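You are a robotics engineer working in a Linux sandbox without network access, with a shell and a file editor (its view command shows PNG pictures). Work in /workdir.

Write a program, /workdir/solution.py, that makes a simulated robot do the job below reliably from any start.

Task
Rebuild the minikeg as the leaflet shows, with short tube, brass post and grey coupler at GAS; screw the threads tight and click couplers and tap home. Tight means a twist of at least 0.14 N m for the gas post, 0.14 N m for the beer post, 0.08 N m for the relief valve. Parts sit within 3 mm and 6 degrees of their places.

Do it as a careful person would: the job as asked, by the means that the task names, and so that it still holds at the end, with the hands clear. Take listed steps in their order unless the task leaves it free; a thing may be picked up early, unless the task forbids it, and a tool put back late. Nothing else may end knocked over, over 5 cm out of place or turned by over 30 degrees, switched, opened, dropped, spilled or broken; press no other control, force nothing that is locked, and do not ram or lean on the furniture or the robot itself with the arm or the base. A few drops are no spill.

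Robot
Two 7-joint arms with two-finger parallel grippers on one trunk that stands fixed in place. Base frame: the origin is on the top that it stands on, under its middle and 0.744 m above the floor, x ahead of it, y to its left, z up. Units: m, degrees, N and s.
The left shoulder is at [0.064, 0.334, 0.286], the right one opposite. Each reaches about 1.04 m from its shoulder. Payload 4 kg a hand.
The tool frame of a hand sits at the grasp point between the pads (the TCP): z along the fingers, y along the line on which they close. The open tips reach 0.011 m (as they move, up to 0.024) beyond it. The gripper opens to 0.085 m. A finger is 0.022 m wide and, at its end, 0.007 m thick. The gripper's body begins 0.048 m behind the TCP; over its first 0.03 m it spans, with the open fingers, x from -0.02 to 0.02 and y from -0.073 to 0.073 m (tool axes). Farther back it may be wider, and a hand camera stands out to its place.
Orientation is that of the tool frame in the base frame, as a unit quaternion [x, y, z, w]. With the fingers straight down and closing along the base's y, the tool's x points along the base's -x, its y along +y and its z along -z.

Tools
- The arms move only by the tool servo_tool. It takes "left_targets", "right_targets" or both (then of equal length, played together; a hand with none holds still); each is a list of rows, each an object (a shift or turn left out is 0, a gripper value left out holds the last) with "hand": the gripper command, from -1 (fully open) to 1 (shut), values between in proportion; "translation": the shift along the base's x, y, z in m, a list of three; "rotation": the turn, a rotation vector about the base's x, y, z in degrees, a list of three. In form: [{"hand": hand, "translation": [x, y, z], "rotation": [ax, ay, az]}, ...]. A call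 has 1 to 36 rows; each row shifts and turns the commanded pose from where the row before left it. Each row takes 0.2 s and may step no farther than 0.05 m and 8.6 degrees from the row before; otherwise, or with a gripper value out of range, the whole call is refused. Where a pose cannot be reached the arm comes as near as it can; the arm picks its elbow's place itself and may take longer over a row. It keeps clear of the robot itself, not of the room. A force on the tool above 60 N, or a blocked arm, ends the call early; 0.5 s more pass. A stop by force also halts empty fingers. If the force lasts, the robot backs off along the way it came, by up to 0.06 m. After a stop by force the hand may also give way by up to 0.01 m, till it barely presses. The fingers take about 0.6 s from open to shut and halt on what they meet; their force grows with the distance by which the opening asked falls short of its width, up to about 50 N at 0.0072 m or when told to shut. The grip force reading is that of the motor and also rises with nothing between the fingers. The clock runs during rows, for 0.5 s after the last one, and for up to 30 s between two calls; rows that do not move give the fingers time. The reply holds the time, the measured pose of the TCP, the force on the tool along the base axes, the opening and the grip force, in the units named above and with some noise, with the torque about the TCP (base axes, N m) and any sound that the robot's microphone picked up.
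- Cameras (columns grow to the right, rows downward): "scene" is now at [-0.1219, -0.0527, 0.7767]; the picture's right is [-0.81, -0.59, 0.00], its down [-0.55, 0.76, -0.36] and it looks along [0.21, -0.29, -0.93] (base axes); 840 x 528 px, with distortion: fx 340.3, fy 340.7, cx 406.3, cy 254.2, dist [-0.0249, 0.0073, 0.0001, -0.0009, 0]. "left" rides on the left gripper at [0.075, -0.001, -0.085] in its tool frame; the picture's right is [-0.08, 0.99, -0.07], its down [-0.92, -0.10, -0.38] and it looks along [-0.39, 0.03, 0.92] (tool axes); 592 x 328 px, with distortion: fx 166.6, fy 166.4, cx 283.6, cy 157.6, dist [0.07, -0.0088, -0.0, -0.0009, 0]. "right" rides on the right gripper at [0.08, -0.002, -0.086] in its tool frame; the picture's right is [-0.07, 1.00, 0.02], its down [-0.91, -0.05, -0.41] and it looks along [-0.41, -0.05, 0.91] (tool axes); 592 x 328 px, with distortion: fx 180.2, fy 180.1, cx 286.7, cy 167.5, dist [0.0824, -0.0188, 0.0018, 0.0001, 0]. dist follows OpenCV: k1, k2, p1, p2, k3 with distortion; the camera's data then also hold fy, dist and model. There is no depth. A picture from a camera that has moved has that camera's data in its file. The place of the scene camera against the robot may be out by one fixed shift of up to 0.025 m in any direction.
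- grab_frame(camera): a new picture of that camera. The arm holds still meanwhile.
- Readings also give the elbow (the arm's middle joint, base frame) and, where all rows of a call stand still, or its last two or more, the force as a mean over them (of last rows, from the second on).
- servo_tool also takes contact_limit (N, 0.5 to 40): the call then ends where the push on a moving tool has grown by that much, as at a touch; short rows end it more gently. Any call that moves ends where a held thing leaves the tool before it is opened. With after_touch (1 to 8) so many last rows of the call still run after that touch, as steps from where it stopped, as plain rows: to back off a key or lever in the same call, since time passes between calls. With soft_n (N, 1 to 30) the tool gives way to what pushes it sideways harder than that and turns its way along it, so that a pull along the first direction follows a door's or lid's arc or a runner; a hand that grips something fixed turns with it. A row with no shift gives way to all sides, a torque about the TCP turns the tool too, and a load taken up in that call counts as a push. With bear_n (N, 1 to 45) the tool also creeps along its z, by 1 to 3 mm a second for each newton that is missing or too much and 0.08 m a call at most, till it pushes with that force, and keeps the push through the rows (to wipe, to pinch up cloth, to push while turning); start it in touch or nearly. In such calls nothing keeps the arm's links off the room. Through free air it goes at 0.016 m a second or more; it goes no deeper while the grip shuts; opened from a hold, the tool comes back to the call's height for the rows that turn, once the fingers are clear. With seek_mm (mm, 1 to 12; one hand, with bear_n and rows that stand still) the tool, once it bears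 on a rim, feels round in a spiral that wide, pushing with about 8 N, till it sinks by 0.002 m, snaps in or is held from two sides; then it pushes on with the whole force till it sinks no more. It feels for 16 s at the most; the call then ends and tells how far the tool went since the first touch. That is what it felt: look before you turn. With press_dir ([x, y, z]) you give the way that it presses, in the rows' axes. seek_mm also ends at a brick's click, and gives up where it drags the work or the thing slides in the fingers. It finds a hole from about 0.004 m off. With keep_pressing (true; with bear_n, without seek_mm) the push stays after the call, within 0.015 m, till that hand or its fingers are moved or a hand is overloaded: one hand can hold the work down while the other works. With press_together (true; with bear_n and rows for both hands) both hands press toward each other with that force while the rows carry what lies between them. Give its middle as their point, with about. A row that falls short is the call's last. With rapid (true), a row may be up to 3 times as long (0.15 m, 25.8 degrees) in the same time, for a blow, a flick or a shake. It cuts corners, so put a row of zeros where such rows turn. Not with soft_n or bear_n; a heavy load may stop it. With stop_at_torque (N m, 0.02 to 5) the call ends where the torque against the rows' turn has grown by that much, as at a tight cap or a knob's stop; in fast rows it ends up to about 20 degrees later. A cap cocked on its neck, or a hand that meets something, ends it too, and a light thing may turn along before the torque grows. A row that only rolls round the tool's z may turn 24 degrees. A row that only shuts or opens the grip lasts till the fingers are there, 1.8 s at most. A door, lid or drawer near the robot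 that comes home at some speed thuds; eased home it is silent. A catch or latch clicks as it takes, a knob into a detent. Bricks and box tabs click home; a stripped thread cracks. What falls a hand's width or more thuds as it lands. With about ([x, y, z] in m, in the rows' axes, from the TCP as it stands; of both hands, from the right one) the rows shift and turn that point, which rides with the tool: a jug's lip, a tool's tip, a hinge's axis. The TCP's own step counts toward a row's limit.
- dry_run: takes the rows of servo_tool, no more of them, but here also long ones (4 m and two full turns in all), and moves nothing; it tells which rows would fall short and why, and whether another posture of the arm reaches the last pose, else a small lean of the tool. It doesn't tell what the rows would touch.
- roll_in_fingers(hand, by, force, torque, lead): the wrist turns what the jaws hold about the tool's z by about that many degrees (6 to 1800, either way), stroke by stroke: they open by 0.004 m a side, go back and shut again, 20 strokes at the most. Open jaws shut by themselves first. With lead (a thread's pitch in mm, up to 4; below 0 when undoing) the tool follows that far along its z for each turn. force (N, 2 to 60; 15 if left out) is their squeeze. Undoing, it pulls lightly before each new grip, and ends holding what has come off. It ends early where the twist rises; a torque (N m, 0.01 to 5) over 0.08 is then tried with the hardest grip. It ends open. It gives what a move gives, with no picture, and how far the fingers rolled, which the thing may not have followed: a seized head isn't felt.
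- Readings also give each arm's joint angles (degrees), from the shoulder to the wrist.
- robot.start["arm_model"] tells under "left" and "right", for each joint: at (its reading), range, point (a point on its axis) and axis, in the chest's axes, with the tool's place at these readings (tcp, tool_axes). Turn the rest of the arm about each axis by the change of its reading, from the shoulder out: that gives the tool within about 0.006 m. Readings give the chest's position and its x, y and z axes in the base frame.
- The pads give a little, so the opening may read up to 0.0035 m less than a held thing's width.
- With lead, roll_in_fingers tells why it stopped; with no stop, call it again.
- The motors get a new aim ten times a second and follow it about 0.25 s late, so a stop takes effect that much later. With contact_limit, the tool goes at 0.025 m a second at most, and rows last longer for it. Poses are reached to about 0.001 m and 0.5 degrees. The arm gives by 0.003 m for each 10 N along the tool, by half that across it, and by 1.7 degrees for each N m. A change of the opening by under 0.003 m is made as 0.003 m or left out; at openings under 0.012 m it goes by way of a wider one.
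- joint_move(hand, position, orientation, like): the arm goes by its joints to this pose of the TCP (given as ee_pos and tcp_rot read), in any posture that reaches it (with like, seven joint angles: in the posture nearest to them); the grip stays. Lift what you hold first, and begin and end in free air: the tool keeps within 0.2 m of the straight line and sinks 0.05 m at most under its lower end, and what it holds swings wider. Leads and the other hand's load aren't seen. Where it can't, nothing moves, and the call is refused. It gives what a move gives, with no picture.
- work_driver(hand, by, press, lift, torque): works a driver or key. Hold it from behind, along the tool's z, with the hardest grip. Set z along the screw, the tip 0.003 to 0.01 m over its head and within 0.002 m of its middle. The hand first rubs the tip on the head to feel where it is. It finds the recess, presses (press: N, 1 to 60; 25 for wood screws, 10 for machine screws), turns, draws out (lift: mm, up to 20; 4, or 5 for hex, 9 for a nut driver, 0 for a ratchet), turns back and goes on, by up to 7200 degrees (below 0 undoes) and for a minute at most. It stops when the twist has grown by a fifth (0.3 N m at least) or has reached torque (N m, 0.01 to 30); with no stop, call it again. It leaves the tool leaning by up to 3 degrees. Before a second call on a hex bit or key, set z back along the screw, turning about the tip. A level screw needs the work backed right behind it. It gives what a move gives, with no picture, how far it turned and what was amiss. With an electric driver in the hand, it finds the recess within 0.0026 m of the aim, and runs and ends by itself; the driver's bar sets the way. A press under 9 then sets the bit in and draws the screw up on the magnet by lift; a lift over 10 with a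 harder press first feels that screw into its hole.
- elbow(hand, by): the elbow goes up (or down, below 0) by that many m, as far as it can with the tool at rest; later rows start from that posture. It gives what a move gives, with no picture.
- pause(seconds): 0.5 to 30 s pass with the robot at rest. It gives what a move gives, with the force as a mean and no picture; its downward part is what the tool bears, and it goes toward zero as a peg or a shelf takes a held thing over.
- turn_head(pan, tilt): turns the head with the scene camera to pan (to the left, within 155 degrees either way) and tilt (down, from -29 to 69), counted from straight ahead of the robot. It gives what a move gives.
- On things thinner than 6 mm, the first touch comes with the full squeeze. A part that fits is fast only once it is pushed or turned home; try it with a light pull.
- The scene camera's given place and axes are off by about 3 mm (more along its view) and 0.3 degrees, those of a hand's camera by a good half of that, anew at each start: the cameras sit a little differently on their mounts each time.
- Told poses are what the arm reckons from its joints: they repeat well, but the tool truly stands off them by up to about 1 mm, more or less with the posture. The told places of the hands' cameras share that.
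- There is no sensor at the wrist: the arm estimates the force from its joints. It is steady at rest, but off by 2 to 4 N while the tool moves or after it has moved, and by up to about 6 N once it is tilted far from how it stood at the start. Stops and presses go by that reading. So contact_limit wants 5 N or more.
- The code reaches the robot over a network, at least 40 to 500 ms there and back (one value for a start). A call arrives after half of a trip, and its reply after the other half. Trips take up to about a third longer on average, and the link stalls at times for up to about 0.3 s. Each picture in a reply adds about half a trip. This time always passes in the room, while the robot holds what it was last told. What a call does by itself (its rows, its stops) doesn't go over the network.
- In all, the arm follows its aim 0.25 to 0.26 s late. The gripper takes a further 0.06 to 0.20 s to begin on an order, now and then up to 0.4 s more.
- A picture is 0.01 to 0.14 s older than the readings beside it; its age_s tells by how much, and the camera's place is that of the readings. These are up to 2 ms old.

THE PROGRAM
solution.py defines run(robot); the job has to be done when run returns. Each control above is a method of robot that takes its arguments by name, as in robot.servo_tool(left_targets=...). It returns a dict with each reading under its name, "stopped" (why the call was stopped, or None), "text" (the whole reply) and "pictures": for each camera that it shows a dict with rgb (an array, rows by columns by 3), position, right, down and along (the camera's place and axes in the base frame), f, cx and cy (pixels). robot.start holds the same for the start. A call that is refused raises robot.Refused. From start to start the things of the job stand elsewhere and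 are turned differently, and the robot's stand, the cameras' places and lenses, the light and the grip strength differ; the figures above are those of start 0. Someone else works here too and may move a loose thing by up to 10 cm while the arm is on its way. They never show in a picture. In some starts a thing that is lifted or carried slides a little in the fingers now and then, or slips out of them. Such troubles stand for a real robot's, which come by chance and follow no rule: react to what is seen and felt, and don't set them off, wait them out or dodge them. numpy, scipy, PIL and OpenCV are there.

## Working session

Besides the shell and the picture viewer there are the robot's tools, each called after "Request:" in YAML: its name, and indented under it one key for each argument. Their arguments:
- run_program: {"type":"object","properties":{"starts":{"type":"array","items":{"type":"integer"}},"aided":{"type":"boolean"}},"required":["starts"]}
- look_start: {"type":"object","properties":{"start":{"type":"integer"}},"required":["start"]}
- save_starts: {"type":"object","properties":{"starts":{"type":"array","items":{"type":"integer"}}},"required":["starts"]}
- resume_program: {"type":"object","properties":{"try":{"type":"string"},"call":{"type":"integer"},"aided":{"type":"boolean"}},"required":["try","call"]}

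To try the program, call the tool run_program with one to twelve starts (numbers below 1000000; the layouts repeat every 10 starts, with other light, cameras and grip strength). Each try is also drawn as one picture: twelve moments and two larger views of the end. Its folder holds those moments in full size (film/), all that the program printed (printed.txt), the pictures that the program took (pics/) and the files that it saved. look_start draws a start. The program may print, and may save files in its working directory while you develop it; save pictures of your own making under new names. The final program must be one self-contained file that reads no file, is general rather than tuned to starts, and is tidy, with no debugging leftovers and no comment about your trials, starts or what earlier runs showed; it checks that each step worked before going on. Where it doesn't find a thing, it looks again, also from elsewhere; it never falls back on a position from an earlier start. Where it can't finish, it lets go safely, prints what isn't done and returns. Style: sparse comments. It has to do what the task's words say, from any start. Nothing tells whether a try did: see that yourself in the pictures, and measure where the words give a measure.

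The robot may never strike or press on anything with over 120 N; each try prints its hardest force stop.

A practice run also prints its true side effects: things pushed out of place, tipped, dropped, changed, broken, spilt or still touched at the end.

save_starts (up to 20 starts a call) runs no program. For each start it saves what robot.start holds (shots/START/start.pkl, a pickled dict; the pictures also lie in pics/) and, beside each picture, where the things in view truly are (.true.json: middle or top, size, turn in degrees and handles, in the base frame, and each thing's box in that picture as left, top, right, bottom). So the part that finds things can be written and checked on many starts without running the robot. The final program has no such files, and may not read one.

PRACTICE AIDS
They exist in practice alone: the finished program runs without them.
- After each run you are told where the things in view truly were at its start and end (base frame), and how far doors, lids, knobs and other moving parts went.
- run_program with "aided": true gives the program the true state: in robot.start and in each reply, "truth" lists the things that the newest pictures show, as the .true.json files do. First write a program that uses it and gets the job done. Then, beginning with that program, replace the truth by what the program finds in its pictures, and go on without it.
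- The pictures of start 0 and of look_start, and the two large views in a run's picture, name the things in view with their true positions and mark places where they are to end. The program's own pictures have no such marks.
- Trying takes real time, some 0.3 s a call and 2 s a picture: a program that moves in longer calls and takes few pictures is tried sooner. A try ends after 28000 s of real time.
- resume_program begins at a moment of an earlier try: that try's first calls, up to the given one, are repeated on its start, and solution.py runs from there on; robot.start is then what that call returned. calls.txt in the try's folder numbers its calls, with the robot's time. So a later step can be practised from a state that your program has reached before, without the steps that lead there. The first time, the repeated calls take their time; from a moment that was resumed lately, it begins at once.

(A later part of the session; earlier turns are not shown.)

```bash
cd /workdir; cat src/50_scene.py src/70_handling.py
```

```text
# ---------------------------------------------------------------- what is known of the room

@dataclass(eq=False)
class Part:
    """A part of the kit: its pose, how deep it stands in a hole, and how well the pictures bear it out."""
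    kind: str
    T: np.ndarray
    buried: float = 0.0
    share: float = 0.0
    evidence: float = 0.0
    yellow: float = 0.0

    @cached_property
    def solids(self):
        if self.lying and self.kind in HIGHLIGHTS:
            return HIGHLIGHTS[self.kind]
        return SHAPES[self.kind] + [Solid([(-1, 17), (self.buried / MM, 17)], 'hole', weight=0)] * bool(self.buried)

    @property
    def lying(self):
        return abs(self.T[2, 2]) < 0.8

    @property
    def sprawls(self):
        return self.lying and self.kind == 'long tube'

    @property
    def middle(self):
        return apply(self.T, [0, 0, LENGTH[self.kind] / 2])

    @property
    def spine(self):
        return apply(self.T, np.outer(np.linspace(0.1, 0.9, 5), LENGTH[self.kind] * UP))

    @property
    def foot(self):
        """Height of the lowest point."""
        return min(apply(self.T, s.corners)[:, 2].min() for s in SHAPES[self.kind] if s.paint != 'hole')

    def obstacles(self, margin=0.0):
        return rods(SHAPES[self.kind], self.T, margin)


@dataclass(frozen=True)
class Seat:
    """Where a part goes. The heights are those of its foot in the keg's frame (mm): clear of what it
    goes over, on the rim if it misses, resting loose in the seat, and home."""
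    kind: str
    port: str
    clear: float
    rim: float
    rests: float
    home: float
    turn: float = 0.0

    def at(self, scene, height, turn=0.0):
        return scene.keg @ pose(PORTS[self.port] + height * MM * UP) @ spin('z', self.turn + turn)


STEPS = [Seat('relief valve', 'lid', 153.4, 153.4, 149.8, 144.5),
         Seat('short tube', 'GAS', 153.4, 153.4, 112, 112), Seat('long tube', 'BEER', 153.4, 153.4, 29, 29),
         Seat('poppet', 'GAS', 156.2, 156.2, 148.7, 148.7), Seat('poppet', 'BEER', 156.2, 156.2, 148.7, 148.7),
         Seat('gas post', 'GAS', 190, 153.4, 149, 143), Seat('beer post', 'BEER', 190, 153.4, 149, 143),
         Seat('gas coupler', 'GAS', 191, 191, 174.4, 173, 90), Seat('beer coupler', 'BEER', 191, 191, 174.4, 173),
         Seat('tap', 'BEER', 215, 215, 202, 200.6, -90)]
TWISTS = {'relief valve': 0.12, 'gas post': 0.2, 'beer post': 0.2}
PUSH_FITS = ('gas coupler', 'beer coupler', 'tap')


class Scene:
    """The furniture, the loose parts, and for each filled seat its part's pose in the keg's frame."""

    def __init__(self):
        self.table_z = 0.0
        self.table = self.leaflet = self.keg = None
        self.blocks, self.loose, self.fitted, self.unknown = [], [], {}, []

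    def inside_table(self, points):
        """How far the points lie inside the table's edges."""
        return (TABLE / 2 - np.abs(apply(inverse(self.table), points)[..., :2])).min(-1)

    def fill(self, seat, T):
        self.fitted[seat] = inverse(self.keg) @ T

    def empty_seats(self):
        return [seat for seat in STEPS if seat not in self.fitted]

    def below(self, seat):
        """The filled seats at a seat's port."""
        return [other for other in self.fitted if other.port == seat.port]

    def unsecured(self):
        """The seats whose parts merely rest there."""
        return [seat for seat in self.fitted if seat.home == seat.rests and seat == self.below(seat)[-1]]

    def fitted_parts(self, skip=()):
        return [Part(seat.kind, self.keg @ T) for seat, T in self.fitted.items() if seat not in skip]

    def keg_solids(self):
        return KEG + [solid.moved(T) for seat, T in self.fitted.items() for solid in SHAPES[seat.kind]]

    def furniture(self):
        found = list(self.blocks)
        if self.leaflet is not None:
            found += [Obstacle(self.leaflet @ pose([-0.077, 0, 0.132]) @ spin('y', -30), np.array([0.01, 0.22, 0.162])),
                      Obstacle(self.leaflet @ pose([-0.15, 0, 0.1]), np.array([0.05, 0.222, 0.1]))]
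        if self.keg is not None:
            found.append(column(self.keg[:3, 3], KEG_RADIUS, 0.14))
        return found

    def obstacles(self, skip=()):
        found = self.furniture() + self.unknown
        if self.keg is not None:
            found += [column(apply(self.keg, place), 9 * MM, (BOSS_TOP - 0.5) * MM) for place in PORTS.values()] + rods(BAIL, self.keg, 0)
        if self.leaflet is not None:
            back = np.sign(self.table[:3, 0] @ -self.leaflet[:3, 0])
            found.append(Obstacle(self.table @ pose([back * (TABLE[0] / 2 + 0.48), 0, 0]), np.array([0.5, 2, 2])))
        return found + [o for part in self.loose + self.fitted_parts(skip) if part not in skip for o in part.obstacles(1.5 * MM)]

    def bodies(self):
        """The solids and poses of the table, the blocks and the keg."""
        slab = Obstacle(raised(self.table, -MM), np.array([*TABLE / 2, MM]))
        return [([box(-b.half / MM, b.half / MM)], b.T) for b in [slab] + self.blocks] + [(KEG + BAIL, self.keg)]

    def ground(self, point):
        """The spot under a point on the table, on a block or on the keg."""
        tops = [o.T[2, 3] + o.half[2] for o in self.blocks + [column(self.keg[:3, 3], 0.085, KEG_TOP)]
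                if o.distance(np.array([*point[:2], o.T[2, 3]])) < 0]
        return np.array([*point[:2], max([self.table_z] + [top for top in tops if top < point[2]])])

    def pushed(self, part, shift):
        """Where a part comes to rest after a level push."""
        return replace(part, T=pose(self.ground(part.middle + shift) - self.ground(part.middle)) @ part.T)


SWEEP_RANGE = 0.38


def sight_angle(picture, tool):
    """Degrees between the tool's z and the middle of the free part of a hand camera's picture."""
    along = tool[:3, :3].T @ picture['along']
    upper_edge = np.degrees(np.arctan2(-along[0], along[2]) - np.arctan(picture['cy'] / picture['f']))
    return max((upper_edge + 33) / 2, 10)


class Eyes:
    """Takes pictures, and moves a hand to where its camera sees a point."""

    def __init__(self, link, arms, planner):
        self.link, self.arms, self.planner, self.scene = link, arms, planner, planner.scene
        start = link.robot.start['pictures']
        self.mount = {arm: apply(inverse(arm.tool), start[arm.name]['position']) for arm in arms}
        self.sight = {arm: sight_angle(start[arm.name], arm.tool) for arm in arms}
        self.frame = {arm: View(start[arm.name], arm.tool) for arm in arms}
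        for arm in arms:
            self.frame[arm].mask(finger_boxes(arm.tool, arm.opening), 0)

    def picture(self, camera):
        return self.link.call('grab_frame', camera=camera)['pictures'][camera]

    def from_head(self, pan):
        self.link.call('turn_head', pan=pan, tilt=66)
        view = View(self.picture('scene'))
        view.mask(MAST[:3] + [o for arm in self.arms for o in arm.limbs()], 0)
        return view

    def from_hand(self, arm, level):
        """A picture of things at that height."""
        view = View(self.picture(arm.name), arm.tool)
        view.T = arm.tool @ arm.camera_fix @ inverse(arm.tool) @ view.T
        robot = finger_boxes(arm.tool, arm.opening) + arm.limbs()[:2] + self.planner.other(arm).limbs() + MAST[:3]
        load = Part(arm.load.kind, arm.tool @ arm.load.T).obstacles(2 * MM) if arm.load else []
        view.mask(robot + load + self.scene.furniture(), level)
        view.arm = arm
        return view

    def park(self, arm):
        if np.linalg.norm(arm.tool[:3, 3] - arm.rest) > 0.02:
            ways = self.planner.approaches(arm, [from_above(arm.rest, a) for a in range(0, 360, 30)], arm.opening, 0, arm.load)
            if not any(self.planner.travel(arm, way.hover) for way in ways[:4]):
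                raise Trouble(f'no way to rest the {arm.name} arm')

    def go(self, ways):
        """Takes the first of the ways to whose hover a path leads."""
        for way in ways[:4]:
            self.park(self.planner.other(way.arm))
            with suppress(Refusal):
                if self.planner.travel(way.arm, way.hover):
                    return way
        raise Trouble('no clear path')

    def viewpoints(self, arm, point, distance, slant, unlike=()):
        """Ways to poses from which a hand camera sees a point, slant degrees off the vertical."""
        sight = spin('y', -self.sight[arm])[:3, 2]
        goals = []
        for direction in range(0, 360, 30):
            T = from_above([0, 0, 0], direction) @ spin('y', min(self.sight[arm] - slant, 0))
            eye = point - distance * T[:3, :3] @ sight
            blocked = any(o.hides(eye, point[None])[0] for o in self.scene.furniture() + MAST[:3] if o.distance(point) > 0.003)
            if not blocked and all(degrees_between(eye - point, view.eye - point) > 22 for view in unlike):
                goals.append(pose(eye - T[:3, :3] @ self.mount[arm]) @ T)
        return self.planner.approaches(arm, goals, arm.opening, 0, arm.load)

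    def look(self, point, distance, slant, arms=None, unlike=()):
        """A picture of a point from about that distance, unlike the views given."""
        point = np.asarray(point, float)
        for farther, angle in ((0, slant), (0.035, slant), (0.035, 15), (0.08, 25), (0.08, 40), (0.15, 25), (0.15, 45), (0.25, 45)):
            ways = [w for arm in arms or self.arms for w in self.viewpoints(arm, point, distance + farther, angle, unlike)]
            with suppress(Trouble):
                way = self.go(sorted(ways, key=lambda w: w.cost + 0.7 * flat_distance(w.arm.tool[:3, 3], point)))
                return self.from_hand(way.arm, point[2])
        raise Trouble('no viewpoint in reach')

    def sweep(self, centre, radius, views=(), least=5):
        """Pictures that, with those given, show the table round a place twice over."""
        scene, views = self.scene, list(views)
        fixtures = scene.furniture() + MAST[:3] + [column(arm.base, 0.05, 0.33) for arm in self.arms]
        points = disc(radius, 0.03) + [*centre[:2], scene.table_z + 0.01]
        points = points[(scene.inside_table(points) > 0.01) & np.all([o.distance(points) > 0.012 for o in fixtures], 0)]
        stations = [from_above(spot + [*centre[:2], scene.table_z + 0.19], a) for spot in disc(radius + 0.1, 0.1) for a in range(0, 360, 60)]
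        options = []
        for arm in self.arms:
            for way in self.planner.approaches(arm, stations, arm.opening, 0, arm.load):
                seen = self.frame[arm].shows(apply(self.frame[arm].tool @ inverse(way.goal), points), SWEEP_RANGE)
                for fixture in fixtures:
                    seen[seen] = ~fixture.hides(apply(way.goal, self.mount[arm]), points[seen])
                options.append((way, seen))
        times = sum((view.shows(points, SWEEP_RANGE) for view in views), np.zeros(len(points)))
        while True:
            wanted = np.maximum(2 - times, 0) ** 2
            options = [(way, seen) for way, seen in options if wanted @ seen >= least]
            if not options:
                return views
            options.sort(key=lambda option: wanted @ option[1] / (1.5 + option[0].cost + self.effort(option[0])))
            way, seen = options.pop()
            try:
                self.go([way])
                views.append(self.from_hand(way.arm, scene.table_z))
                times += np.maximum(views[-1].shows(points, SWEEP_RANGE), 0.5 * seen)
            except Trouble:
                options = [option for option in options if option[0].arm is not way.arm or np.abs(option[0].hover - way.hover)[:4].max() > 0.5]

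    def handiest(self, goals, opening, lift):
        """The ways of both arms to some tool poses, the handiest first."""
        ways = [way for arm in self.arms for way in self.planner.approaches(arm, goals, opening, lift)]
        return sorted(ways, key=lambda way: way.cost + self.effort(way) + degrees_between(way.goal[:3, 2], -UP) / 15)

    def effort(self, way):
        """Roughly, the radians that the arms have to turn for a way."""
        other = self.planner.other(way.arm)
        return np.abs(way.hover - way.arm.joints).max() + 3 * np.linalg.norm(other.tool[:3, 3] - other.rest)


# ---------------------------------------------------------------- taking hold of parts

# Where a part is gripped: height along its axis, width there, and how far the fingertips may reach past that point (mm).
STANDING_GRIP = {'relief valve': (18, 20, 6), 'short tube': (43.3, 16, 4), 'long tube': (126.3, 16, 4), 'poppet': (31, 5.8, 8),
                 'gas post': (15, 26, 9), 'beer post': (15, 26, 9), 'gas coupler': (24, 28.8, 10), 'beer coupler': (24, 28.8, 10),
                 'tap': (28, 19.8, 8)}
LYING_GRIP = {'relief valve': (18, 20, 7), 'short tube': (27, 8.6, 5), 'long tube': (105, 8.6, 5), 'poppet': (19, 12, 6),
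              'gas post': (16, 30, 7), 'beer post': (16, 30, 7), 'gas coupler': (14, 33, 6), 'beer coupler': (25, 28.8, 8),
              'tap': (56, 13, 5)}
SPARE_GRIPS = {'relief valve': [(18, 20, 2)], 'short tube': [(height, 8.6, 3) for height in (4, 14)],
               'long tube': [(height, 8.6, 5) for height in (12, 40, 64, 85)], 'poppet': [(11, 12, 3), (36, 5.8, 3)],
               'gas post': [(8, 30, 2), (43, 15.2, 3)], 'beer post': [(8, 30, 2), (43, 15.2, 3)],
               'gas coupler': [(8, 33, 2)], 'beer coupler': [(8, 33, 2), (32, 28.8, 2)], 'tap': [(4, 10, 5), (68, 14, 2)]}
SLIM, SPOUTED = ('short tube', 'long tube', 'poppet', 'tap'), ('gas coupler', 'tap')
PAD_HALF, SLACK, HOVER = 11 * MM, 14 * MM, 0.07


@dataclass
class Grip:
    """A way to hold a part: the part's pose in the tool's frame, its width between the pads, and the opening to come in with."""
    kind: str
    T: np.ndarray
    width: float
    opening: float
    cost: float

    @property
    def slant(self):
        """Degrees between the hand and the part's axis; zero from straight above its top."""
        return degrees_between(self.T[:3, 2], -UP)

    def free_length(self):
        """How far the part's foot stands out below the fingertips."""
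        return apply(inverse(self.T), [[x, 0, tip_reach(self.width)] for x in (-PAD_HALF, PAD_HALF)])[:, 2].min()

    def can_stand(self):
        """Whether the hand can stand the part on the table."""
        balls = hand_balls(self.opening)
        return self.kind not in ('long tube', 'tap') and (apply(inverse(self.T), balls[:, :3])[:, 2] - balls[:, 3]).min() > 2 * MM


def make_grips(part, options, slack, aside=0.0):
    """Grips from a band on the part, the direction of the hand's x, its lean and its cant, leaving out those too near the table.
    The band lies that far aside, toward the pads' lower corners."""
    found, floor = [], part.foot + part.buried
    for height, width, wanted, direction, lean, cant, cost in options:
        tool = from_above(apply(part.T, [0, 0, height * MM]), direction) @ spin('x', cant) @ spin('y', lean)
        tool = tool @ pose([aside * np.sign(lean), 0, 0])
< truncated 100 characters >h > 15)
        past = min(wanted * MM, (tool[2, 3] - floor - dip) / -tool[2, 2])
        if past > 1.4 * MM:
            held = inverse(tool @ pose([0, 0, past - tip_reach(width * MM)])) @ part.T
            found.append(Grip(part.kind, held, width * MM, width * MM + slack, cost + 2 * (1 - past / (wanted * MM))))
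    return found


def grips(part, slack):
    """The ways to grip a resting part across its axis."""
    kind, axis = part.kind, part.T[:3, 2]
    if part.lying:
        return make_grips(part, [(*LYING_GRIP[kind], heading(axis) + turn, lean, 0, 0) for turn in (0, 180) for lean in range(-40, 41, 10)], slack)
    (height, width, past), leans = STANDING_GRIP[kind], (0, 15, -15, 30, -30, 45, 60)
    if axis[2] < 0:
        height, width, past, leans = min(height, LENGTH[kind] / MM - 15), 8.6 if 'tube' in kind else width, 2, (60, 70)
    turns = (0, 180) if kind in SPOUTED else range(30, 390, 60 if kind in POSTS else 30)
    return make_grips(part, [(height, width, past + 5 * ('tube' in kind and not lean), heading(part.T[:3, 0]) + turn, lean, 0, abs(lean) / 40)
                             for turn in turns for lean in leans], slack)


def awkward_grips(part):
    """Grips for a part that lies hemmed in: anywhere along it, with the hand canted or leaning far."""
    bands = [LYING_GRIP[part.kind], *SPARE_GRIPS[part.kind]] if part.lying else []
    options = [(*band, heading(part.T[:3, 2]) + turn, lean, cant, (band != bands[0]) + abs(cant) / 20 + abs(lean) / 60)
               for band in bands for turn in (0, 180) for lean in range(-60, 61, 15) for cant in range(-30, 31, 10)]
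    return make_grips(part, options, SLACK / 2, 6 * MM)


def pokes():
    """Tool poses, upright or leaning, with the shut fingertips just over the origin."""
    turns = [spin('z', side) @ spin('y', lean) @ from_above(0, roll)
             for lean in (0, 15, 30, 50, 65) for side in range(0, 360, 30 if lean else 360) for roll in range(0, 360, 45)]
    return np.array([raised(T @ pose(-tip_reach(0) * UP), 2 * MM + np.abs(T[2, :2]) @ [PAD_HALF, 7 * MM]) for T in turns])


def laid_down(grip):
    """The part's orientation once the hand has tipped it on to its side."""
    axis = grip.T[:3, 2]
    lean = (np.degrees(np.arctan2(axis[2], axis[0])) + 90) % 180 - 90
    return from_above([0, 0, 0], 0) @ spin('y', lean) @ grip.T


@dataclass
class Move:
    """A way to pick a part up, and the poses in which it may be set down; none if it goes to the keg."""
    way: Approach
    grip: Grip
    places: list = None


class Tactics:
    """Chooses the arm, the grip and, where needed, a place on the table to change the grip."""

    def __init__(self, planner):
        self.planner, self.arms, self.scene = planner, planner.arms, planner.scene
        self.misses = []

    def times_missed(self, goal):
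        return sum(np.linalg.norm((goal - T)[:3, 3]) + 0.05 * np.linalg.norm((goal - T)[:3, :3]) < 0.012 for T in self.misses)

    def pickups(self, part, options, *skip):
        """Moves for the grips within reach, best first; a grip that has failed twice is left out."""
        tried = [(grip, self.times_missed(part.T @ inverse(grip.T))) for grip in options]
        moves, options = [], [replace(grip, cost=grip.cost + 3 * times) for grip, times in tried if times < 2]
        for opening in {grip.opening for grip in options}:
            alike = [grip for grip in options if grip.opening == opening]
            for arm in self.arms:
                ways = self.planner.approaches(arm, [part.T @ inverse(g.T) for g in alike], opening, HOVER, skip=[part, *skip])
                moves += [Move(way, alike[way.index]) for way in ways]
        return sorted(moves, key=lambda move: move.way.cost + move.grip.cost)

    def holds(self, arm, grip, places, skip):
        return self.planner.approaches(arm, [T @ inverse(grip.T) for T in places], grip.opening, HOVER, grip, skip)

    def setdowns(self, arm, start, grip, places, skip=()):
        """Ways to set a part down from a posture; short carries well within the table's edges come first."""
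        ways = []
        for way in self.holds(arm, grip, places, skip):
            path = arm.forward(np.linspace(start, way.hover, 6))[0][:, :3, 3]
            length = np.linalg.norm(np.diff(path, axis=0), axis=1).sum() + np.ptp(path[:, 2]) + 0.1 * np.abs(way.hover - start).max()
            ways.append(replace(way, cost=way.cost + 8 * length - 20 * self.scene.inside_table(path).clip(None, 0.2).mean()))
        return sorted(ways, key=lambda way: way.cost)

    def stroke(self, arm, posture, opening, seat):
        """Degrees, in whole flats of a hexagon, by which the hand is free to roll clockwise from a posture."""
        postures = posture + np.outer(np.radians(np.arange(0, 131, 10)), np.eye(7)[6]) * np.sign(arm.axes[6] @ arm.tool_axes[:, 2])
        gaps = np.minimum(*self.planner.clearance(arm, postures, opening, None, self.scene.below(seat)))
        free = (gaps > 0) & (np.abs(postures[:, 6]) < arm.high[6] - 0.1)
        return max(np.cumprod(free).sum() - 2, 0) // 6 * 60

    def fittings(self, arm, grip, seat, part=None):
        """Ways to bring a held part to its seat."""
        if grip.slant > (95 if grip.kind in SLIM else 1) or abs(grip.T[1, 2]) > 0.3:
            return []
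        lowest = max(seat.home, seat.rim + 1.5 - grip.free_length() / MM) if grip.kind in SLIM else seat.home
        if lowest > min(seat.rests + 35, seat.rim - 4):
            return []
        turns = [0] if grip.kind in SPOUTED and grip.slant < 1 else range(0, 360, 15)
        goals = [seat.at(self.scene, lowest, turn) @ inverse(grip.T) for turn in turns]
        ways, skip = [], self.scene.below(seat) + [part]
        for headroom in (30, 12):
            ways = ways or self.planner.approaches(arm, goals, grip.opening, (seat.clear + headroom - lowest) * MM, grip, skip)
        if grip.kind in TWISTS:
            strokes = [self.stroke(arm, way.posture, grip.opening, seat) for way in ways]
            ways = [replace(way, cost=way.cost + 240 / stroke) for way, stroke in zip(ways, strokes) if stroke]
        return sorted(ways, key=lambda way: way.cost)

    def spots(self, part):
        """Clear places on the table: some near a part, and the roomiest of the others."""
        points = apply(self.scene.table, disc(0.7, 0.025))
        points = points[(self.scene.inside_table(points) > 0.08) & (points[:, 0] > 0.1)]
        points[:, 2] = self.scene.table_z
        things = self.scene.obstacles([part]) + MAST + [column(arm.base, 0.2, 0.3) for arm in self.arms]
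        room = np.min([o.distance(points + 0.02 * UP) for o in things] + [self.scene.inside_table(points) - 0.03], axis=0)
        roomy = room > max(LENGTH[part.kind] / 2 + 0.02, 0.045)
        points, room = points[roomy], room[roomy]
        reach = np.array([flat_distance(points, arm.base) for arm in self.arms])
        worth, chosen = np.minimum(room, 0.1) - 0.15 * np.abs(reach - 0.45).mean(0), []
        for count, apart, nearness in ((6, 0.05, 0.6), (14, 0.09, 0.03)):
            for point in points[np.argsort(nearness * flat_distance(points, part.middle) - worth)]:
                if len(chosen) < count and all(flat_distance(point, other) > apart for other in chosen):
                    chosen.append(point)
        return chosen

    def choose(self, part, seat):
        """The best next move for a part that has a clear path onward; awkward grips come last."""
        for options in (grips(part, SLACK), grips(part, SLACK / 2), awkward_grips(part)):
            moves = self.pickups(part, options)
            for scheme in (self.to_seat, self.to_stand, self.to_lie) if moves else ():
                for move, onward in islice(scheme(part, moves, seat), 6):
                    if any(len(self.planner.route(way.arm, move.way.hover, way.hover, move.grip.width, move.grip)) for way in onward[:3]):
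                        return move
        return None

    def relief(self, things, centres, radii, shifts):
        """How much more room some balls would have among the things after each step of a push."""
        scene, track, lengths = self.scene, centres + shifts[:, None], np.linalg.norm(shifts, axis=1)
        room = np.min([o.distance(track) for o in things] + [scene.inside_table(track) - 0.03], 0) - radii
        passable = np.cumprod(room.min(1) > min(room[0].min(), 4 * MM) - 2 * MM - 0.12 * lengths)
        tall = [scene.keg[:3, 3]] + [arm.base for arm in self.arms]
        ease = room.clip(None, 0.05).mean(1) + 0.5 * sum(flat_distance(track.mean(1), spot).clip(None, 0.2) for spot in tall)
        return (ease - ease[0] - 0.1 * lengths) * passable

    def pushes(self, part):
        """Tool poses behind a part, each with its worth and the shift that pushes the part into the open."""
        balls, poses, found = part_balls(part.kind), pokes(), []
        centres, radii = apply(part.T, balls[:, :3]), balls[:, 3]
        things = self.scene.obstacles([part]) + MAST + [arm.plate for arm in self.arms]
        floor = max(part.foot, self.scene.table_z)
        lengths = np.linspace(0, 0.165 if floor < self.scene.table_z + 0.1 else 0.06, 12)
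        for angle in np.arange(0, 360, 8) + self.planner.random.uniform(0, 8):
            frame = pose([*part.middle[:2], floor]) @ spin('z', angle)
            shifts, moved = np.outer(lengths, frame[:3, 0]), np.outer(np.maximum(lengths - 0.012, 0), frame[:3, 0])
            along, across, _ = apply(inverse(frame), centres).T
            for offset in (0, -7 * MM, 7 * MM, 0.85 * across.min(), 0.85 * across.max()):
                met = np.abs(across - offset) < radii + 0.013
                gain = self.relief(things, centres[met], radii[met], moved)
                if gain.max() < 5 * MM:
                    continue
                starts = pose(apply(frame, [(along - radii)[met].min() - 0.017, offset, 0])) @ poses
                starts = starts[self.planner.hand_fits(starts, 0)]
                fits = self.planner.hand_fits(np.array([pose(shift) @ starts for shift in shifts]), 0, [part])
                found += [(gains.max() * (0.5 - start[2, 2]) / (abs(offset) + 0.03), start, shifts[gains.argmax()])
                          for start, gains in zip(starts, gain * np.cumprod(fits, 0).T) if gains.max() > 5 * MM]
        return sorted(found, key=lambda push: -push[0])

    def shoves(self, part):
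        """Ways to set shut fingers behind a part, each with a different shift from there."""
        pushes, taken = [] if part.buried else self.pushes(part), []
        for first in range(0, len(pushes), 150):
            _, starts, shifts = zip(*pushes[first:first + 150])
            ways = [way for arm in self.arms for way in self.planner.approaches(arm, starts, 0, HOVER)]
            for way in sorted(ways, key=lambda w: w.cost + w.index / 50):
                arm, shift = way.arm, shifts[way.index]
                if any(flat_distance(shift, other) < 0.025 for other in taken):
                    continue
                steps = [pose(share * shift) @ way.goal for share in np.linspace(0, 1, 7)]
                postures, valid = arm.solve(np.array(steps + [raised(steps[-1], HOVER)]), [way.posture] * 7 + [way.hover])
                clear = valid.all() and np.min(self.planner.clearance(arm, postures, 0, None, [part])) > 0
                if clear and len(self.planner.route(arm, arm.joints, way.hover, 0, None)):
                    taken.append(shift)
                    yield way, shift

    def shove(self, part):
        """A push for a part that lies hemmed in; if possible one after which it can be gripped."""
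        others = []
        for way, shift in islice(self.shoves(part), 15):
            pushed = self.scene.pushed(part, shift - 0.01 * unit(shift))
            if self.pickups(pushed, grips(pushed, SLACK), part):
                return way, shift
            others.append((way, shift))
        if not others:
            raise Trouble('no way to pick it up')
        return others[0]

    def to_seat(self, part, moves, seat):
        """Moves that take the part straight to its seat, each with its ways there."""
        def cost(move):
            camera_below = move.grip.T[0, 2] < -0.6
            return move.way.cost + move.grip.cost + (9 + move.grip.slant / 20) * (move.grip.slant > 1) + 4 * camera_below
        found = []
        for move in sorted(moves, key=cost):
            if sum(other.way.arm is move.way.arm for other, _ in found) < 3 and (ways := self.fittings(move.way.arm, move.grip, seat, part)):
                found.append((move, ways))
        return sorted(found, key=lambda option: cost(option[0]) + option[1][0].cost)

    def reachable(self, part, places, takers):
        """Those of the places from which one of the arms can take the part with its grip."""
        good = {way.index for arm, grip in takers for way in self.holds(arm, grip, places, [part])}
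        return [places[i] for i in sorted(good)]

    def shortest(self, part, moves, count):
        """The first so many moves that can set the part down, each with its ways to do so; the least carrying first."""
        found = ((move, self.setdowns(move.way.arm, move.way.hover, move.grip, move.places, [part])) for move in moves)
        found = islice(((move, ways) for move, ways in found if ways), count)
        return sorted(found, key=lambda option: option[0].way.cost + option[0].grip.cost + option[1][0].cost)

    def to_stand(self, part, moves, seat):
        """Moves that stand the part where a hand can take it straight to its seat."""
        moves = [move for move in moves if move.grip.can_stand()]
        upright = [grip for grip in grips(Part(part.kind, np.eye(4)), SLACK) if grip.slant < 1]
        takers = [(arm, grip) for arm in self.arms for grip in upright[::len(upright) // 2] if moves and self.fittings(arm, grip, seat)]
        places = self.reachable(part, [pose(spot) @ spin('z', turn) for spot in self.spots(part) for turn in range(0, 360, 30)], takers)
        return self.shortest(part, (replace(move, places=places) for move in moves), 10)

    def to_lie(self, part, moves, seat):
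        """Moves that lay the part where a hand can take it with a better grip."""
        spots = self.spots(part)

        def places_for(move):
            lying = Part(part.kind, part.T if part.lying else laid_down(move.grip))
            lying = Part(part.kind, pose([*-lying.middle[:2], -lying.foot]) @ lying.T)
            places = [pose(spot) @ spin('z', turn) @ lying.T for spot in spots for turn in range(0, 360, 30)]
            places = [places[way.index] for way in self.holds(move.way.arm, move.grip, places, [part])]
            return self.reachable(part, places, [(arm, grip) for arm in self.arms for grip in grips(lying, SLACK)
                                                 if places and (grip.can_stand() or self.fittings(arm, grip, seat))])
        return self.shortest(part, (replace(move, places=places_for(move)) for move in moves[:12]), 3)
```

```bash
cd /workdir; cat src/60_survey.py
```

```text
# ---------------------------------------------------------------- looking round

BUSY = 1.15


@dataclass(eq=False)
class Site:
    """Where a part may be: within a radius of a spot, in a hole that deep, or in a seat; and how likely that is."""
    spot: np.ndarray
    radius: float
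    promise: float
    depth: float = 0.0
    seat: Seat = None

    @property
    def wide(self):
        return self.radius > 0.1

    def obstacle(self, kinds):
        if self.wide:
            return column(self.spot, self.radius, 0.05)
        height = max(LENGTH[part.kind] - part.buried for part, _ in stances([*kinds, 'poppet'], self.spot, self.depth))
        return column(self.spot, max(self.radius, 0.045), height)


class Survey:
    """Finds the keg, the furniture and the parts, and finds them again when they have moved."""

    def __init__(self, eyes):
        self.eyes, self.arms, self.planner, self.scene = eyes, eyes.arms, eyes.planner, eyes.scene
        self.leads, self.barren, self.sweeps_left = [], [], 2

    def room(self):
        eyes, scene = self.eyes, self.scene
        behind = Obstacle(pose([-0.7, 0, 0]), np.array([0.5, 2, 2]))
        scene.unknown = [behind, column([0, 0, 0], 2, 0.26)]
        for arm in self.arms:
            eyes.park(arm)
        overviews = [eyes.from_head(pan) for pan in (-50, 50, 0)]
        sightings = [find_keg(view, KEG, np.array([0.3, 0, 0]), (0.5, 0.9), 0.015) for view in overviews]
        share, rough = max(sightings, key=lambda sighting: sighting[0])
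        for spot in np.array([[0.3, -0.3, 0], [0.3, 0, 0], [0.3, 0.3, 0], [0.3, -0.6, 0], [0.3, 0.6, 0]]):
            if share < 0.42:
                share, rough = find_keg(eyes.look(spot + KEG_TOP * UP, 0.3, 15), KEG, spot, (0.35, 0.35), 0.01)
        if share < 0.42:
            raise Impasse('the keg is not in sight')
        scene.keg = raised(rough, -rough[2, 3])
        scene.unknown = [behind] + [Obstacle(pose(scene.keg[:3, 3]) @ spin('z', turn) @ pose([1.2, 0, 0]), np.array([1, 2, 0.28]))
                                    for turn in range(0, 360, 90)]
        views = self.calibrate()
        for view, (share, T) in zip(overviews, sightings):
            view.T = pose((scene.keg - (T if share > 0.42 else rough))[:3, 3]) @ view.T
        for view in views + overviews:
            view.mask(scene.furniture(), scene.table_z)
        for _ in range(4):
            scene.table = find_table(views + overviews, scene, [arm.base for arm in self.arms])
            share, leaflet = find_leaflet(views + overviews, scene)
            if share > 0.45:
                break
            views.append(eyes.look(scene.keg[:3, 3], 0.45, 25, unlike=views[-2:]))
        else:
            raise Impasse('the leaflet is not in sight')
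        scene.leaflet = leaflet
        scene.unknown = [column([0, 0, scene.table_z], 2, 0.135)]
        views = eyes.sweep(scene.keg[:3, 3], 0.53, views, 12)
        scene.blocks = find_blocks(views, scene)
        self.leads = self.holes() + self.busy_sites(views, Site(scene.keg[:3, 3], 0.51, 0))
        self.search()

    def calibrate(self):
        """Fits the keg's pose and the true places of the hands' cameras to views from all round and to a touch."""
        scene, views, poses = self.scene, [], []
        for arm in self.arms:
            taken = []
            for slant in (15, 15, 35, 35):
                try:
                    taken.append(self.eyes.look(scene.keg[:3, 3] + 0.16 * UP, 0.18, slant, [arm], taken))
                except Trouble:
                    continue
                share, T = find_keg(taken[-1], KEG, scene.keg[:3, 3], (0.16, 0.16), 0.01)
                if share > 0.4:
                    views.append(taken[-1])
                    poses.append(T)
        if len(views) < 3:
            raise Trouble('the hands do not see the keg')
        scene.keg = min(poses, key=lambda T: sum(np.abs(T - other).sum() for other in poses)).copy()
        scene.keg[:3, 3] = np.median([T[:3, 3] for T in poses], axis=0)

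        def keg(x):
            return pose(x[:3]) @ scene.keg @ spin('z', x[3])

        def fix(x, arm):
            return pose(*x[4:].reshape(2, 2, 3)[self.arms.index(arm)])

        def adjust(height_spread):
            sights = [(v, KEG_PORTS, lambda x, v=v: v.tool @ inverse(v.tool @ fix(x, v.arm)) @ keg(x)) for v in views]
            return refine(sights, [0.005, 0.005, height_spread, 1] + [0.003] * 12, (6, 5, 4, 3, 2, 1.5, 1.2, 1.2))
        scene.keg = keg(adjust(0.01))
        felt = self.touch([apply(scene.keg, PORTS[name] + BOSS_TOP * MM * UP) for name in ('GAS', 'BEER')])
        if np.isinf(felt):
            raise Trouble('the keg is not where it was seen')
        scene.keg[2, 3] = felt - BOSS_TOP * MM
        x = adjust(0.1 * MM)
        scene.keg, scene.table_z = keg(x), keg(x)[2, 3]
        for view in views:
            view.arm.camera_fix = fix(x, view.arm)
            view.T = view.tool @ view.arm.camera_fix @ inverse(view.tool) @ view.T
        return views

    def touch(self, tops):
        """Height felt with shut fingers about one of some points; minus infinity if nothing is there."""
        goals = [from_above(top + (tip_reach(0) + 7 * MM) * UP, a) for top in tops for a in range(0, 360, 30)]
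        way = self.eyes.go(self.eyes.handiest(goals, WIDE, 0.025))
        arm = way.arm
        arm.set_opening(0)
        height = arm.tool[2, 3] - tip_reach(0) if arm.feel(way.goal) and arm.lower(15 * MM) else -np.inf
        arm.rise(0.035)
        arm.set_opening(WIDE)
        return height

    def needed(self):
        """The kinds of parts that must be lying about."""
        accounted = [*self.scene.fitted] + [arm.load for arm in self.arms if arm.load]
        return Counter(seat.kind for seat in STEPS) - Counter(thing.kind for thing in accounted)

    def missing(self):
        return list((self.needed() - Counter(part.kind for part in self.scene.loose)).elements())

    def note(self, part):
        """Adds a loose part; of too many alike, the least certain is dropped. Of two posts, the yellower is the brass one."""
        loose = self.scene.loose
        loose.append(part)
        kinds = POSTS if part.kind in POSTS else [part.kind]
        alike = sorted((other for other in loose if other.kind in kinds), key=lambda other: (other.share < SURE, -other.evidence))
        if len(alike) > sum(self.needed()[kind] for kind in kinds):
            loose.remove(alike.pop())
        if len(alike) == len(kinds) == 2:
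            for other, kind in zip(sorted(alike, key=lambda other: -other.yellow), POSTS):
                loose[loose.index(other)] = replace(other, kind=kind)

    def holes(self):
        return [Site(apply(block.T, [x, 0, block.half[2]]), 0.005, 2 if block.half[2] > 0.015 else 0.2, 2 * block.half[2] - 4 * MM)
                for block in self.scene.blocks if block.half[1] > block.half[2] for x in (-0.062, 0, 0.062)]

    def busy_sites(self, views, area):
        """The spots in an area that look as if a part lay there, and a few that might."""
        scene = self.scene
        known = [o for part in scene.loose if part.share > SURE for o in part.obstacles(5 * MM)]
        for view in views:
            view.mask(scene.furniture() + known, scene.table_z)
        spots = busy_spots(views, scene, scene.blocks + [arm.plate for arm in self.arms] + known)
        sites = [Site(spot, 0.028, min(score, BUSY)) for score, spot in spots if flat_distance(spot, area.spot) < area.radius + 0.04
                 and not (area.promise and any(np.linalg.norm(spot - other) < 0.02 for other in self.barren))]
        return sites[:min(sum(site.promise == BUSY for site in sites), len(self.missing())) + 3]

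    def perches(self):
        """Where a part may be other than on the table: in a hole, on a block or the keg, or in its seat."""
        scene = self.scene
        tops = [Site(apply(block.T, block.half * UP), 0.095, 0) for block in scene.blocks] + [Site(apply(scene.keg, KEG_TOP * UP), 0.085, 0)]
        return self.holes() + tops + [Site(seat.at(scene, seat.rests)[:3, 3], 0.004, 0, seat=seat) for seat in scene.empty_seats()[:1]]

    def lose(self, spot):
        """Notes that a part has gone astray near a spot."""
        for site in self.perches():
            apart = max(flat_distance(site.spot, spot) - site.radius, site.radius / 10)
            if apart < 0.03 + site.radius:
                self.leads.append(replace(site, promise=BUSY - 0.002 - apart))
        spot = np.array([*spot[:2], self.scene.table_z])
        self.leads += [Site(spot, 0.16, BUSY - 0.02), Site(spot, 0.32, 0.9)]

    def search(self):
        """Follows the leads, the likeliest first and the whole table last, till all parts are accounted for."""
        scene = self.scene
        site = Site(scene.table[:3, 3], 0.8, 0)
        self.leads += [site] * (self.sweeps_left > 0)
        sought = self.missing()
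        try:
            while self.leads:
                unsure = [part.kind for part in scene.loose if part.share < SURE and part.kind in sought]
                site = max(self.leads, key=lambda lead: lead.promise - 0.01 * flat_distance(lead.spot, site.spot))
                if not (kinds := self.missing() + unsure * int(site.promise > 0.95)):
                    break
                scene.unknown = [lead.obstacle(kinds) for lead in self.leads if lead.promise or len(self.leads) == 1]
                self.leads.remove(site)
                with suppress(Trouble):
                    self.follow(site, kinds)
        finally:
            self.leads, self.barren, scene.unknown = [], [], []

    def resurvey(self, site):
        """Pictures of the whole table, in which the blocks are found afresh."""
        scene, blocks = self.scene, self.scene.blocks
        self.sweeps_left -= 1
        scene.blocks, scene.unknown = [], scene.unknown + blocks
        try:
            views = self.eyes.sweep(site.spot, site.radius, least=10)
            blocks = max(find_blocks(views, scene), blocks, key=len)
        finally:
            scene.blocks = blocks
        for view in views:
            view.mask(blocks, scene.table_z)
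        self.leads += [replace(perch, promise=0.8) for perch in self.perches()]
        return views

    def follow(self, site, kinds):
        scene = self.scene
        if site.wide:
            views = self.eyes.sweep(site.spot, site.radius) if site.promise else self.resurvey(site)
            self.review(views)
            self.leads += self.busy_sites(views, site)
        elif site.seat and site.seat.home == site.seat.rests:
            scene.unknown = []
            if site.seat.kind in self.missing() and self.feels_seated(site.seat):
                scene.fill(site.seat, site.seat.at(scene, site.seat.home))
        elif site.radius > PERCH or all(o.distance(site.spot + 0.012 * UP) > 0.01 for part in scene.loose for o in part.obstacles()):
            if part := self.examine(site, kinds + [part.kind for part in scene.loose if not part.buried and site.promise == BUSY]):
                return self.note(part)
            self.barren.append(site.spot)
            if site.promise > BUSY and not site.depth:
                self.lose(site.spot)
            elif site.promise == BUSY:
                self.leads.append(Site(site.spot, 0.16, BUSY - 0.02))

    def examine(self, site, kinds):
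        """The part, of one of these kinds, that close-ups show at a site."""
        scene, on_table = self.scene, site.spot[2] < self.scene.table_z + MM
        options, views = stances(sorted(set(kinds)), site.spot, site.depth), []
        aim, distance = site.spot + (0.03 if site.depth else 0.015) * UP, max(0.145, 2 * site.radius)
        known = [o for part in scene.loose + scene.fitted_parts() * (not site.seat) for o in part.obstacles(2 * MM)]
        solid = known + scene.furniture() if on_table else known
        if on_table and 'long tube' in kinds:
            options += leanings(site.spot, solid + [arm.plate for arm in self.arms])

        def possible(part):
            borne = on_table or site.radius < PERCH or abs(scene.ground(part.middle)[2] - site.spot[2]) < 3 * MM
            return borne and all(o.distance(part.spine).min() > 0 for o in solid)
        for slant in (15, 35, 35, 15) if options else ():
            views.append(self.eyes.look(aim, distance, slant, unlike=views))
            views[-1].mask(known, site.spot[2])
            for body in scene.bodies():
                views[-1].erase(*body)
            if len(views) < 2:
                continue
            if not (guesses := recognise(views, options, site.spot, site.radius, possible)):
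                break
            best = guesses[0]
            latest, length = support(views[-1:], best.solids, best.T)
            share = min(best.share, latest + 0.1 if length > 20 else SURE)
            if share < GONE:
                break
            if share > FOUND and best.evidence > 35 and (len(views) == 4 or share > SURE and not best.sprawls and not in_doubt(guesses)):
                return by_its_ends(views, best) if best.sprawls else best
            if best.sprawls or site.radius > PERCH:
                aim, distance = best.middle + 5 * MM * UP, max(0.145, 1.5 * LENGTH[best.kind])
        return None

    def review(self, views):
        """Forgets the loose parts that the views show to be gone."""
        for part in list(self.scene.loose):
            near = [view for view in views if view.shows(part.middle[None], 0.25)[0]]
            if near:
                T = best_shift(near, part.solids, part.T, disc(3 * MM, MM))[1]
                share, length = support(near, part.solids, T)
                if share < GONE and length > 60:
                    self.doubt(part)

    def doubt(self, part):
        """Has a part looked for afresh, beginning where it was thought to be."""
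        if part in self.scene.loose:
            self.scene.loose.remove(part)
        hole = [site for site in self.holes() if flat_distance(site.spot, part.middle) < 0.01]
        self.leads.append(replace(hole[0], promise=2) if hole else Site(self.scene.ground(part.middle), 0.02, 2))

    def confirm(self, arm, part):
        """Corrects a loose part's pose by a picture from the hand that is about to take it."""
        view = self.eyes.from_hand(arm, part.middle[2])
        self.review([view])
        if part not in self.scene.loose:
            raise Trouble(f'the {part.kind} is no longer where it was')
        part.T = polish([view], replace(part, T=best_shift([view], part.solids, part.T, disc(3 * MM, 0.6 * MM))[1]), MM, 0.1 * MM).T

    def sight_keg(self, view):
        """Corrects the keg's pose by a picture; tells whether that shows the keg's top about there."""
        scene, solids = self.scene, self.scene.keg_solids()
        rough = best_shift([view], solids, scene.keg, disc(5 * MM, MM))[1]
        T = fit_level([view], solids, rough, [2 * MM, 2 * MM, 0.01 * MM, 0.5], (3, 2, 1.5, 1.2))
        share, length = support([view], solids, T)
        if share < 0.4 or length < 90 or view.eye[2] < scene.table_z + KEG_TOP + 0.045:
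            return False
        scene.keg = T
        return True

    def follow_keg(self):
        """Finds the keg afresh, with the hand that holds a part if one does."""
        scene, views = self.scene, []
        for _ in range(3):
            views.append(self.eyes.look(scene.keg[:3, 3] + 0.16 * UP, 0.25, 25, [arm for arm in self.arms if arm.load], views))
            share, T = find_keg(views[-1], scene.keg_solids(), scene.keg[:3, 3], (0.16, 0.16), 0.01 * MM)
            if share > 0.38:
                scene.keg = T
                return
        raise Trouble('the keg is not in sight')

    def look_at_keg(self, point, unlike):
        view = self.eyes.look(point, 0.17, 30, unlike=unlike)
        if not self.sight_keg(view):
            self.follow_keg()
        return view

    def shows_seated(self, view, seat):
        """Whether a picture shows a poppet's stem at its seat, or a tube's flange over the dark hole of its boss."""
        if seat.kind == 'poppet':
            stem = SHAPES['poppet'][1:2]
            vote, T = best_shift([view], stem, seat.at(self.scene, seat.home), disc(1.6 * MM, 0.5 * MM))
            return view.shows(apply(T, stem[0].corners)).mean() > 0.45 and vote > 0.17 * support([view], stem, T)[1]
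        mouth = disc(8 * MM, 0.7 * MM)
        points, radii = apply(seat.at(self.scene, BOSS_TOP), mouth), np.linalg.norm(mouth, axis=1)
        light = sample(view.rgb, view.project(points)).mean(1)
        return view.shows(points).all() and np.percentile(light[radii < 4.5 * MM], 75) > 0.7 * np.median(light[radii > 6 * MM])

    def feels_seated(self, seat):
        top = apply(seat.at(self.scene, seat.home), LENGTH[seat.kind] * UP)
        return abs(self.touch([top]) - top[2] - MM) < 2.5 * MM

    def is_seated(self, seat, views):
        """Whether an unsecured part is in its seat: by these pictures, else by closer ones, else by touch."""
        if any(self.shows_seated(view, seat) for view in views):
            return True
        closer = []
        for _ in range(2):
            closer.append(self.look_at_keg(seat.at(self.scene, 170)[:3, 3], closer))
            if self.shows_seated(closer[-1], seat):
                return True
        return self.feels_seated(seat)

    def audit(self, views=()):
        for seat in self.scene.unsecured():
            if not self.is_seated(seat, views):
                print(f'The {seat.kind} is missing from the {seat.port} port')
                del self.scene.fitted[seat]
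                self.lose(seat.at(self.scene, 0)[:3, 3])

    def spout_error(self, seat):
        """Degrees by which a fitted part is turned from its place."""
        views = []
        for _ in range(2):
            views.append(self.look_at_keg(seat.at(self.scene, seat.home + 30)[:3, 3], views))
        part = Part(seat.kind, seat.at(self.scene, seat.home))
        part = turned_tries(views, part, part.middle, range(0, 360, 4), disc(2 * MM, 0.7 * MM))[0][1]
        return heading((inverse(seat.at(self.scene, 0)) @ part.T)[:3, 0])

    def sag(self, arm):
        """How much farther out along its axis than thought the hand's camera shows what the hand holds."""
        view, T = View(self.eyes.picture(arm.name)), arm.tool @ inverse(arm.camera_fix) @ arm.load.T
        half, tip = arm.opening / 2 / MM, tip_reach(arm.opening) / MM
        pads = [box([-11, y - 4, tip - 45], [11, y + 4, tip], place=inverse(arm.load.T), weight=0) for y in (-half - 4, half + 4)]
        solids = SHAPES[arm.load.kind] + pads
        rough = best_shift([view], solids, T, np.outer(np.arange(-4, 12, 0.4) * MM, -T[:3, 2]))[1]
        fine = refine([(view, solids, lambda x: rough @ pose(x * UP))], [MM], (2, 1.5, 1.2))[0]
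        return -(inverse(T) @ rough)[2, 3] - fine
```

```bash
cd /workdir; cat ed.py; cat t44.py; cat t49.py; cat t21.py
```

```text
def edit(f, *pairs):
    s = open('/workdir/src/' + f).read()
    for a, b in zip(pairs[::2], pairs[1::2]):
        assert s.count(a) == 1, (f, a, s.count(a))
        s = s.replace(a, b)
    open('/workdir/src/' + f, 'w').write(s)
def between(f, a, b, new):
    s = open('/workdir/src/' + f).read()
    i = s.index(a); j = s.index(b, i + 1) if b else len(s)
    open('/workdir/src/' + f, 'w').write(s[:i] + new + s[j:])
from t20 import *
# parts on the keg top
rng=np.random.default_rng(int(sys.argv[1])); bad=[]; n=0
for run in sets('016')[int(sys.argv[1])::2]:
    for k in [0,1,2,3,4,3,4,1,9,5,6,7,8]:
        r,eyes=staged(run); sc=eyes.scene; seat=STEPS[k]
        for s in STEPS[:k+1]:
            sc.loose.remove([p for p in sc.loose if p.kind==s.kind][0])
            if s!=seat: sc.fill(s,s.at(sc,s.home))
        for _ in range(500):
            tilt,roll,_=[x for x in RESTS[seat.kind] if 60<x[0]<120][0]
            a=rng.uniform(0,7); d=.065*rng.uniform(); yaw=rng.uniform(0,360)
            part=Part(seat.kind,sc.keg@pose([d*np.cos(a),d*np.sin(a),.142])@spin('z',yaw)@resting(seat.kind,tilt,roll))
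            b=part_balls(seat.kind)
            if (eyes.planner.gaps(apply(part.T,b[:,:3]),())-b[:,3]).min()>-.0005 and eyes.planner.gaps(part.spine,()).min()>.002: break
        else: continue
        sc.loose.append(part); line=one(eyes,part,seat).replace('^',''); n+=1
        if ' S' in line or 'NO' in line or 'LOOP' in line: print(run[-2:],line,(np.array([np.cos(a),np.sin(a)])*d*1000).round(),round(yaw),flush=True)
print(n)
import t20, dev, sys, time
from dev import *
carries = []
_t = Planner.travel
def travel(self, arm, goal):
    if arm.load is None: return _t(self, arm, goal)
    P = [arm.joints]; sw = arm.swing
    arm.swing = lambda q: (P.append(q), sw(q))
    r = _t(self, arm, goal); del arm.swing
    if len(P) > 1:
        X = arm.forward(np.vstack([np.linspace(a, b, 10) for a, b in pairwise(P)]))[0][:, :3, 3]
        carries.append((arm.load.kind, X[-1, 2] > 0.16, np.linalg.norm(np.diff(X, axis=0), axis=1).sum(), X[:, 2].max(), self.scene.inside_table(X).min()))
    return r
Planner.travel = travel
for run in sets('016')[int(sys.argv[1])::2]:
    r, eyes = staged(run); t0 = time.time(); n = len(carries)
    print(run[-2:], ' | '.join(l.split(' P')[0].split(':')[1] for l in t20.plan(r, eyes)).replace('^', '').replace('/120', ''), round(time.time() - t0), 's')
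    print('    ', *['%d/%d/%d' % tuple(np.array(c[2:]) * 100) for c in carries[n:] if not c[1]])
for k in (False, True): print(k, sum(c[1] == k for c in carries), np.mean([c[2:] for c in carries if c[1] == k], 0) * 100)
from t32 import *
ims=[]
rng=np.random.default_rng(int(sys.argv[2]) if len(sys.argv)>2 else 0)
for run in sets('016')[int(sys.argv[1])::2]:
    r, eyes = staged(run); sc=eyes.scene; out=[]; t0=time.time()
    for k,seat in enumerate(STEPS):
        p=[p for p in sc.loose if p.kind==seat.kind][0]; sc.loose.remove(p)
        for _ in range(3000):
            tilt,roll,per=[x for x in RESTS[seat.kind] if 45<x[0]<135][0]
            at=p.middle+rng.normal(0,0.1,3) if k!=4 else apply(sc.keg,[0.18,0,0])+rng.normal(0,0.005+min(_,100)*0.001,3)
            q=Part(seat.kind,pose([*at[:2],sc.table_z])@spin('z',rng.uniform(0,360))@resting(seat.kind,tilt,roll))
            b=part_balls(q.kind); g=min((o.distance(apply(q.T,b[:,:3]))-b[:,3]).min() for o in sc.obstacles()+MAST+[a.plate for a in eyes.arms])
            if 0<g<(0.01 if _<2500 else 1) and sc.inside_table(q.middle)>0.02: break
        sc.loose.append(q); line=one(eyes,q,seat).replace('^','')
        if 'NO' in line or 'LOOP' in line: line+=f' {q.middle[:2]} keg {flat_distance(q.middle,sc.keg[:3,3]):.3f} blk {min(b.distance(q.middle) for b in sc.blocks):.3f}'
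        if 'NO' in line or 'LOOP' in line: ims.append(topmap(sc,eyes,q,run[-2:]+line[:28])); cv2.imwrite(f'v/m{sys.argv[1]}.png',grid(ims,4))
        out.append(line); sc.fitted[seat] = inverse(sc.keg) @ seat.at(sc, seat.home)
    print(run[-2:],' | '.join(out),round(time.time()-t0))
```

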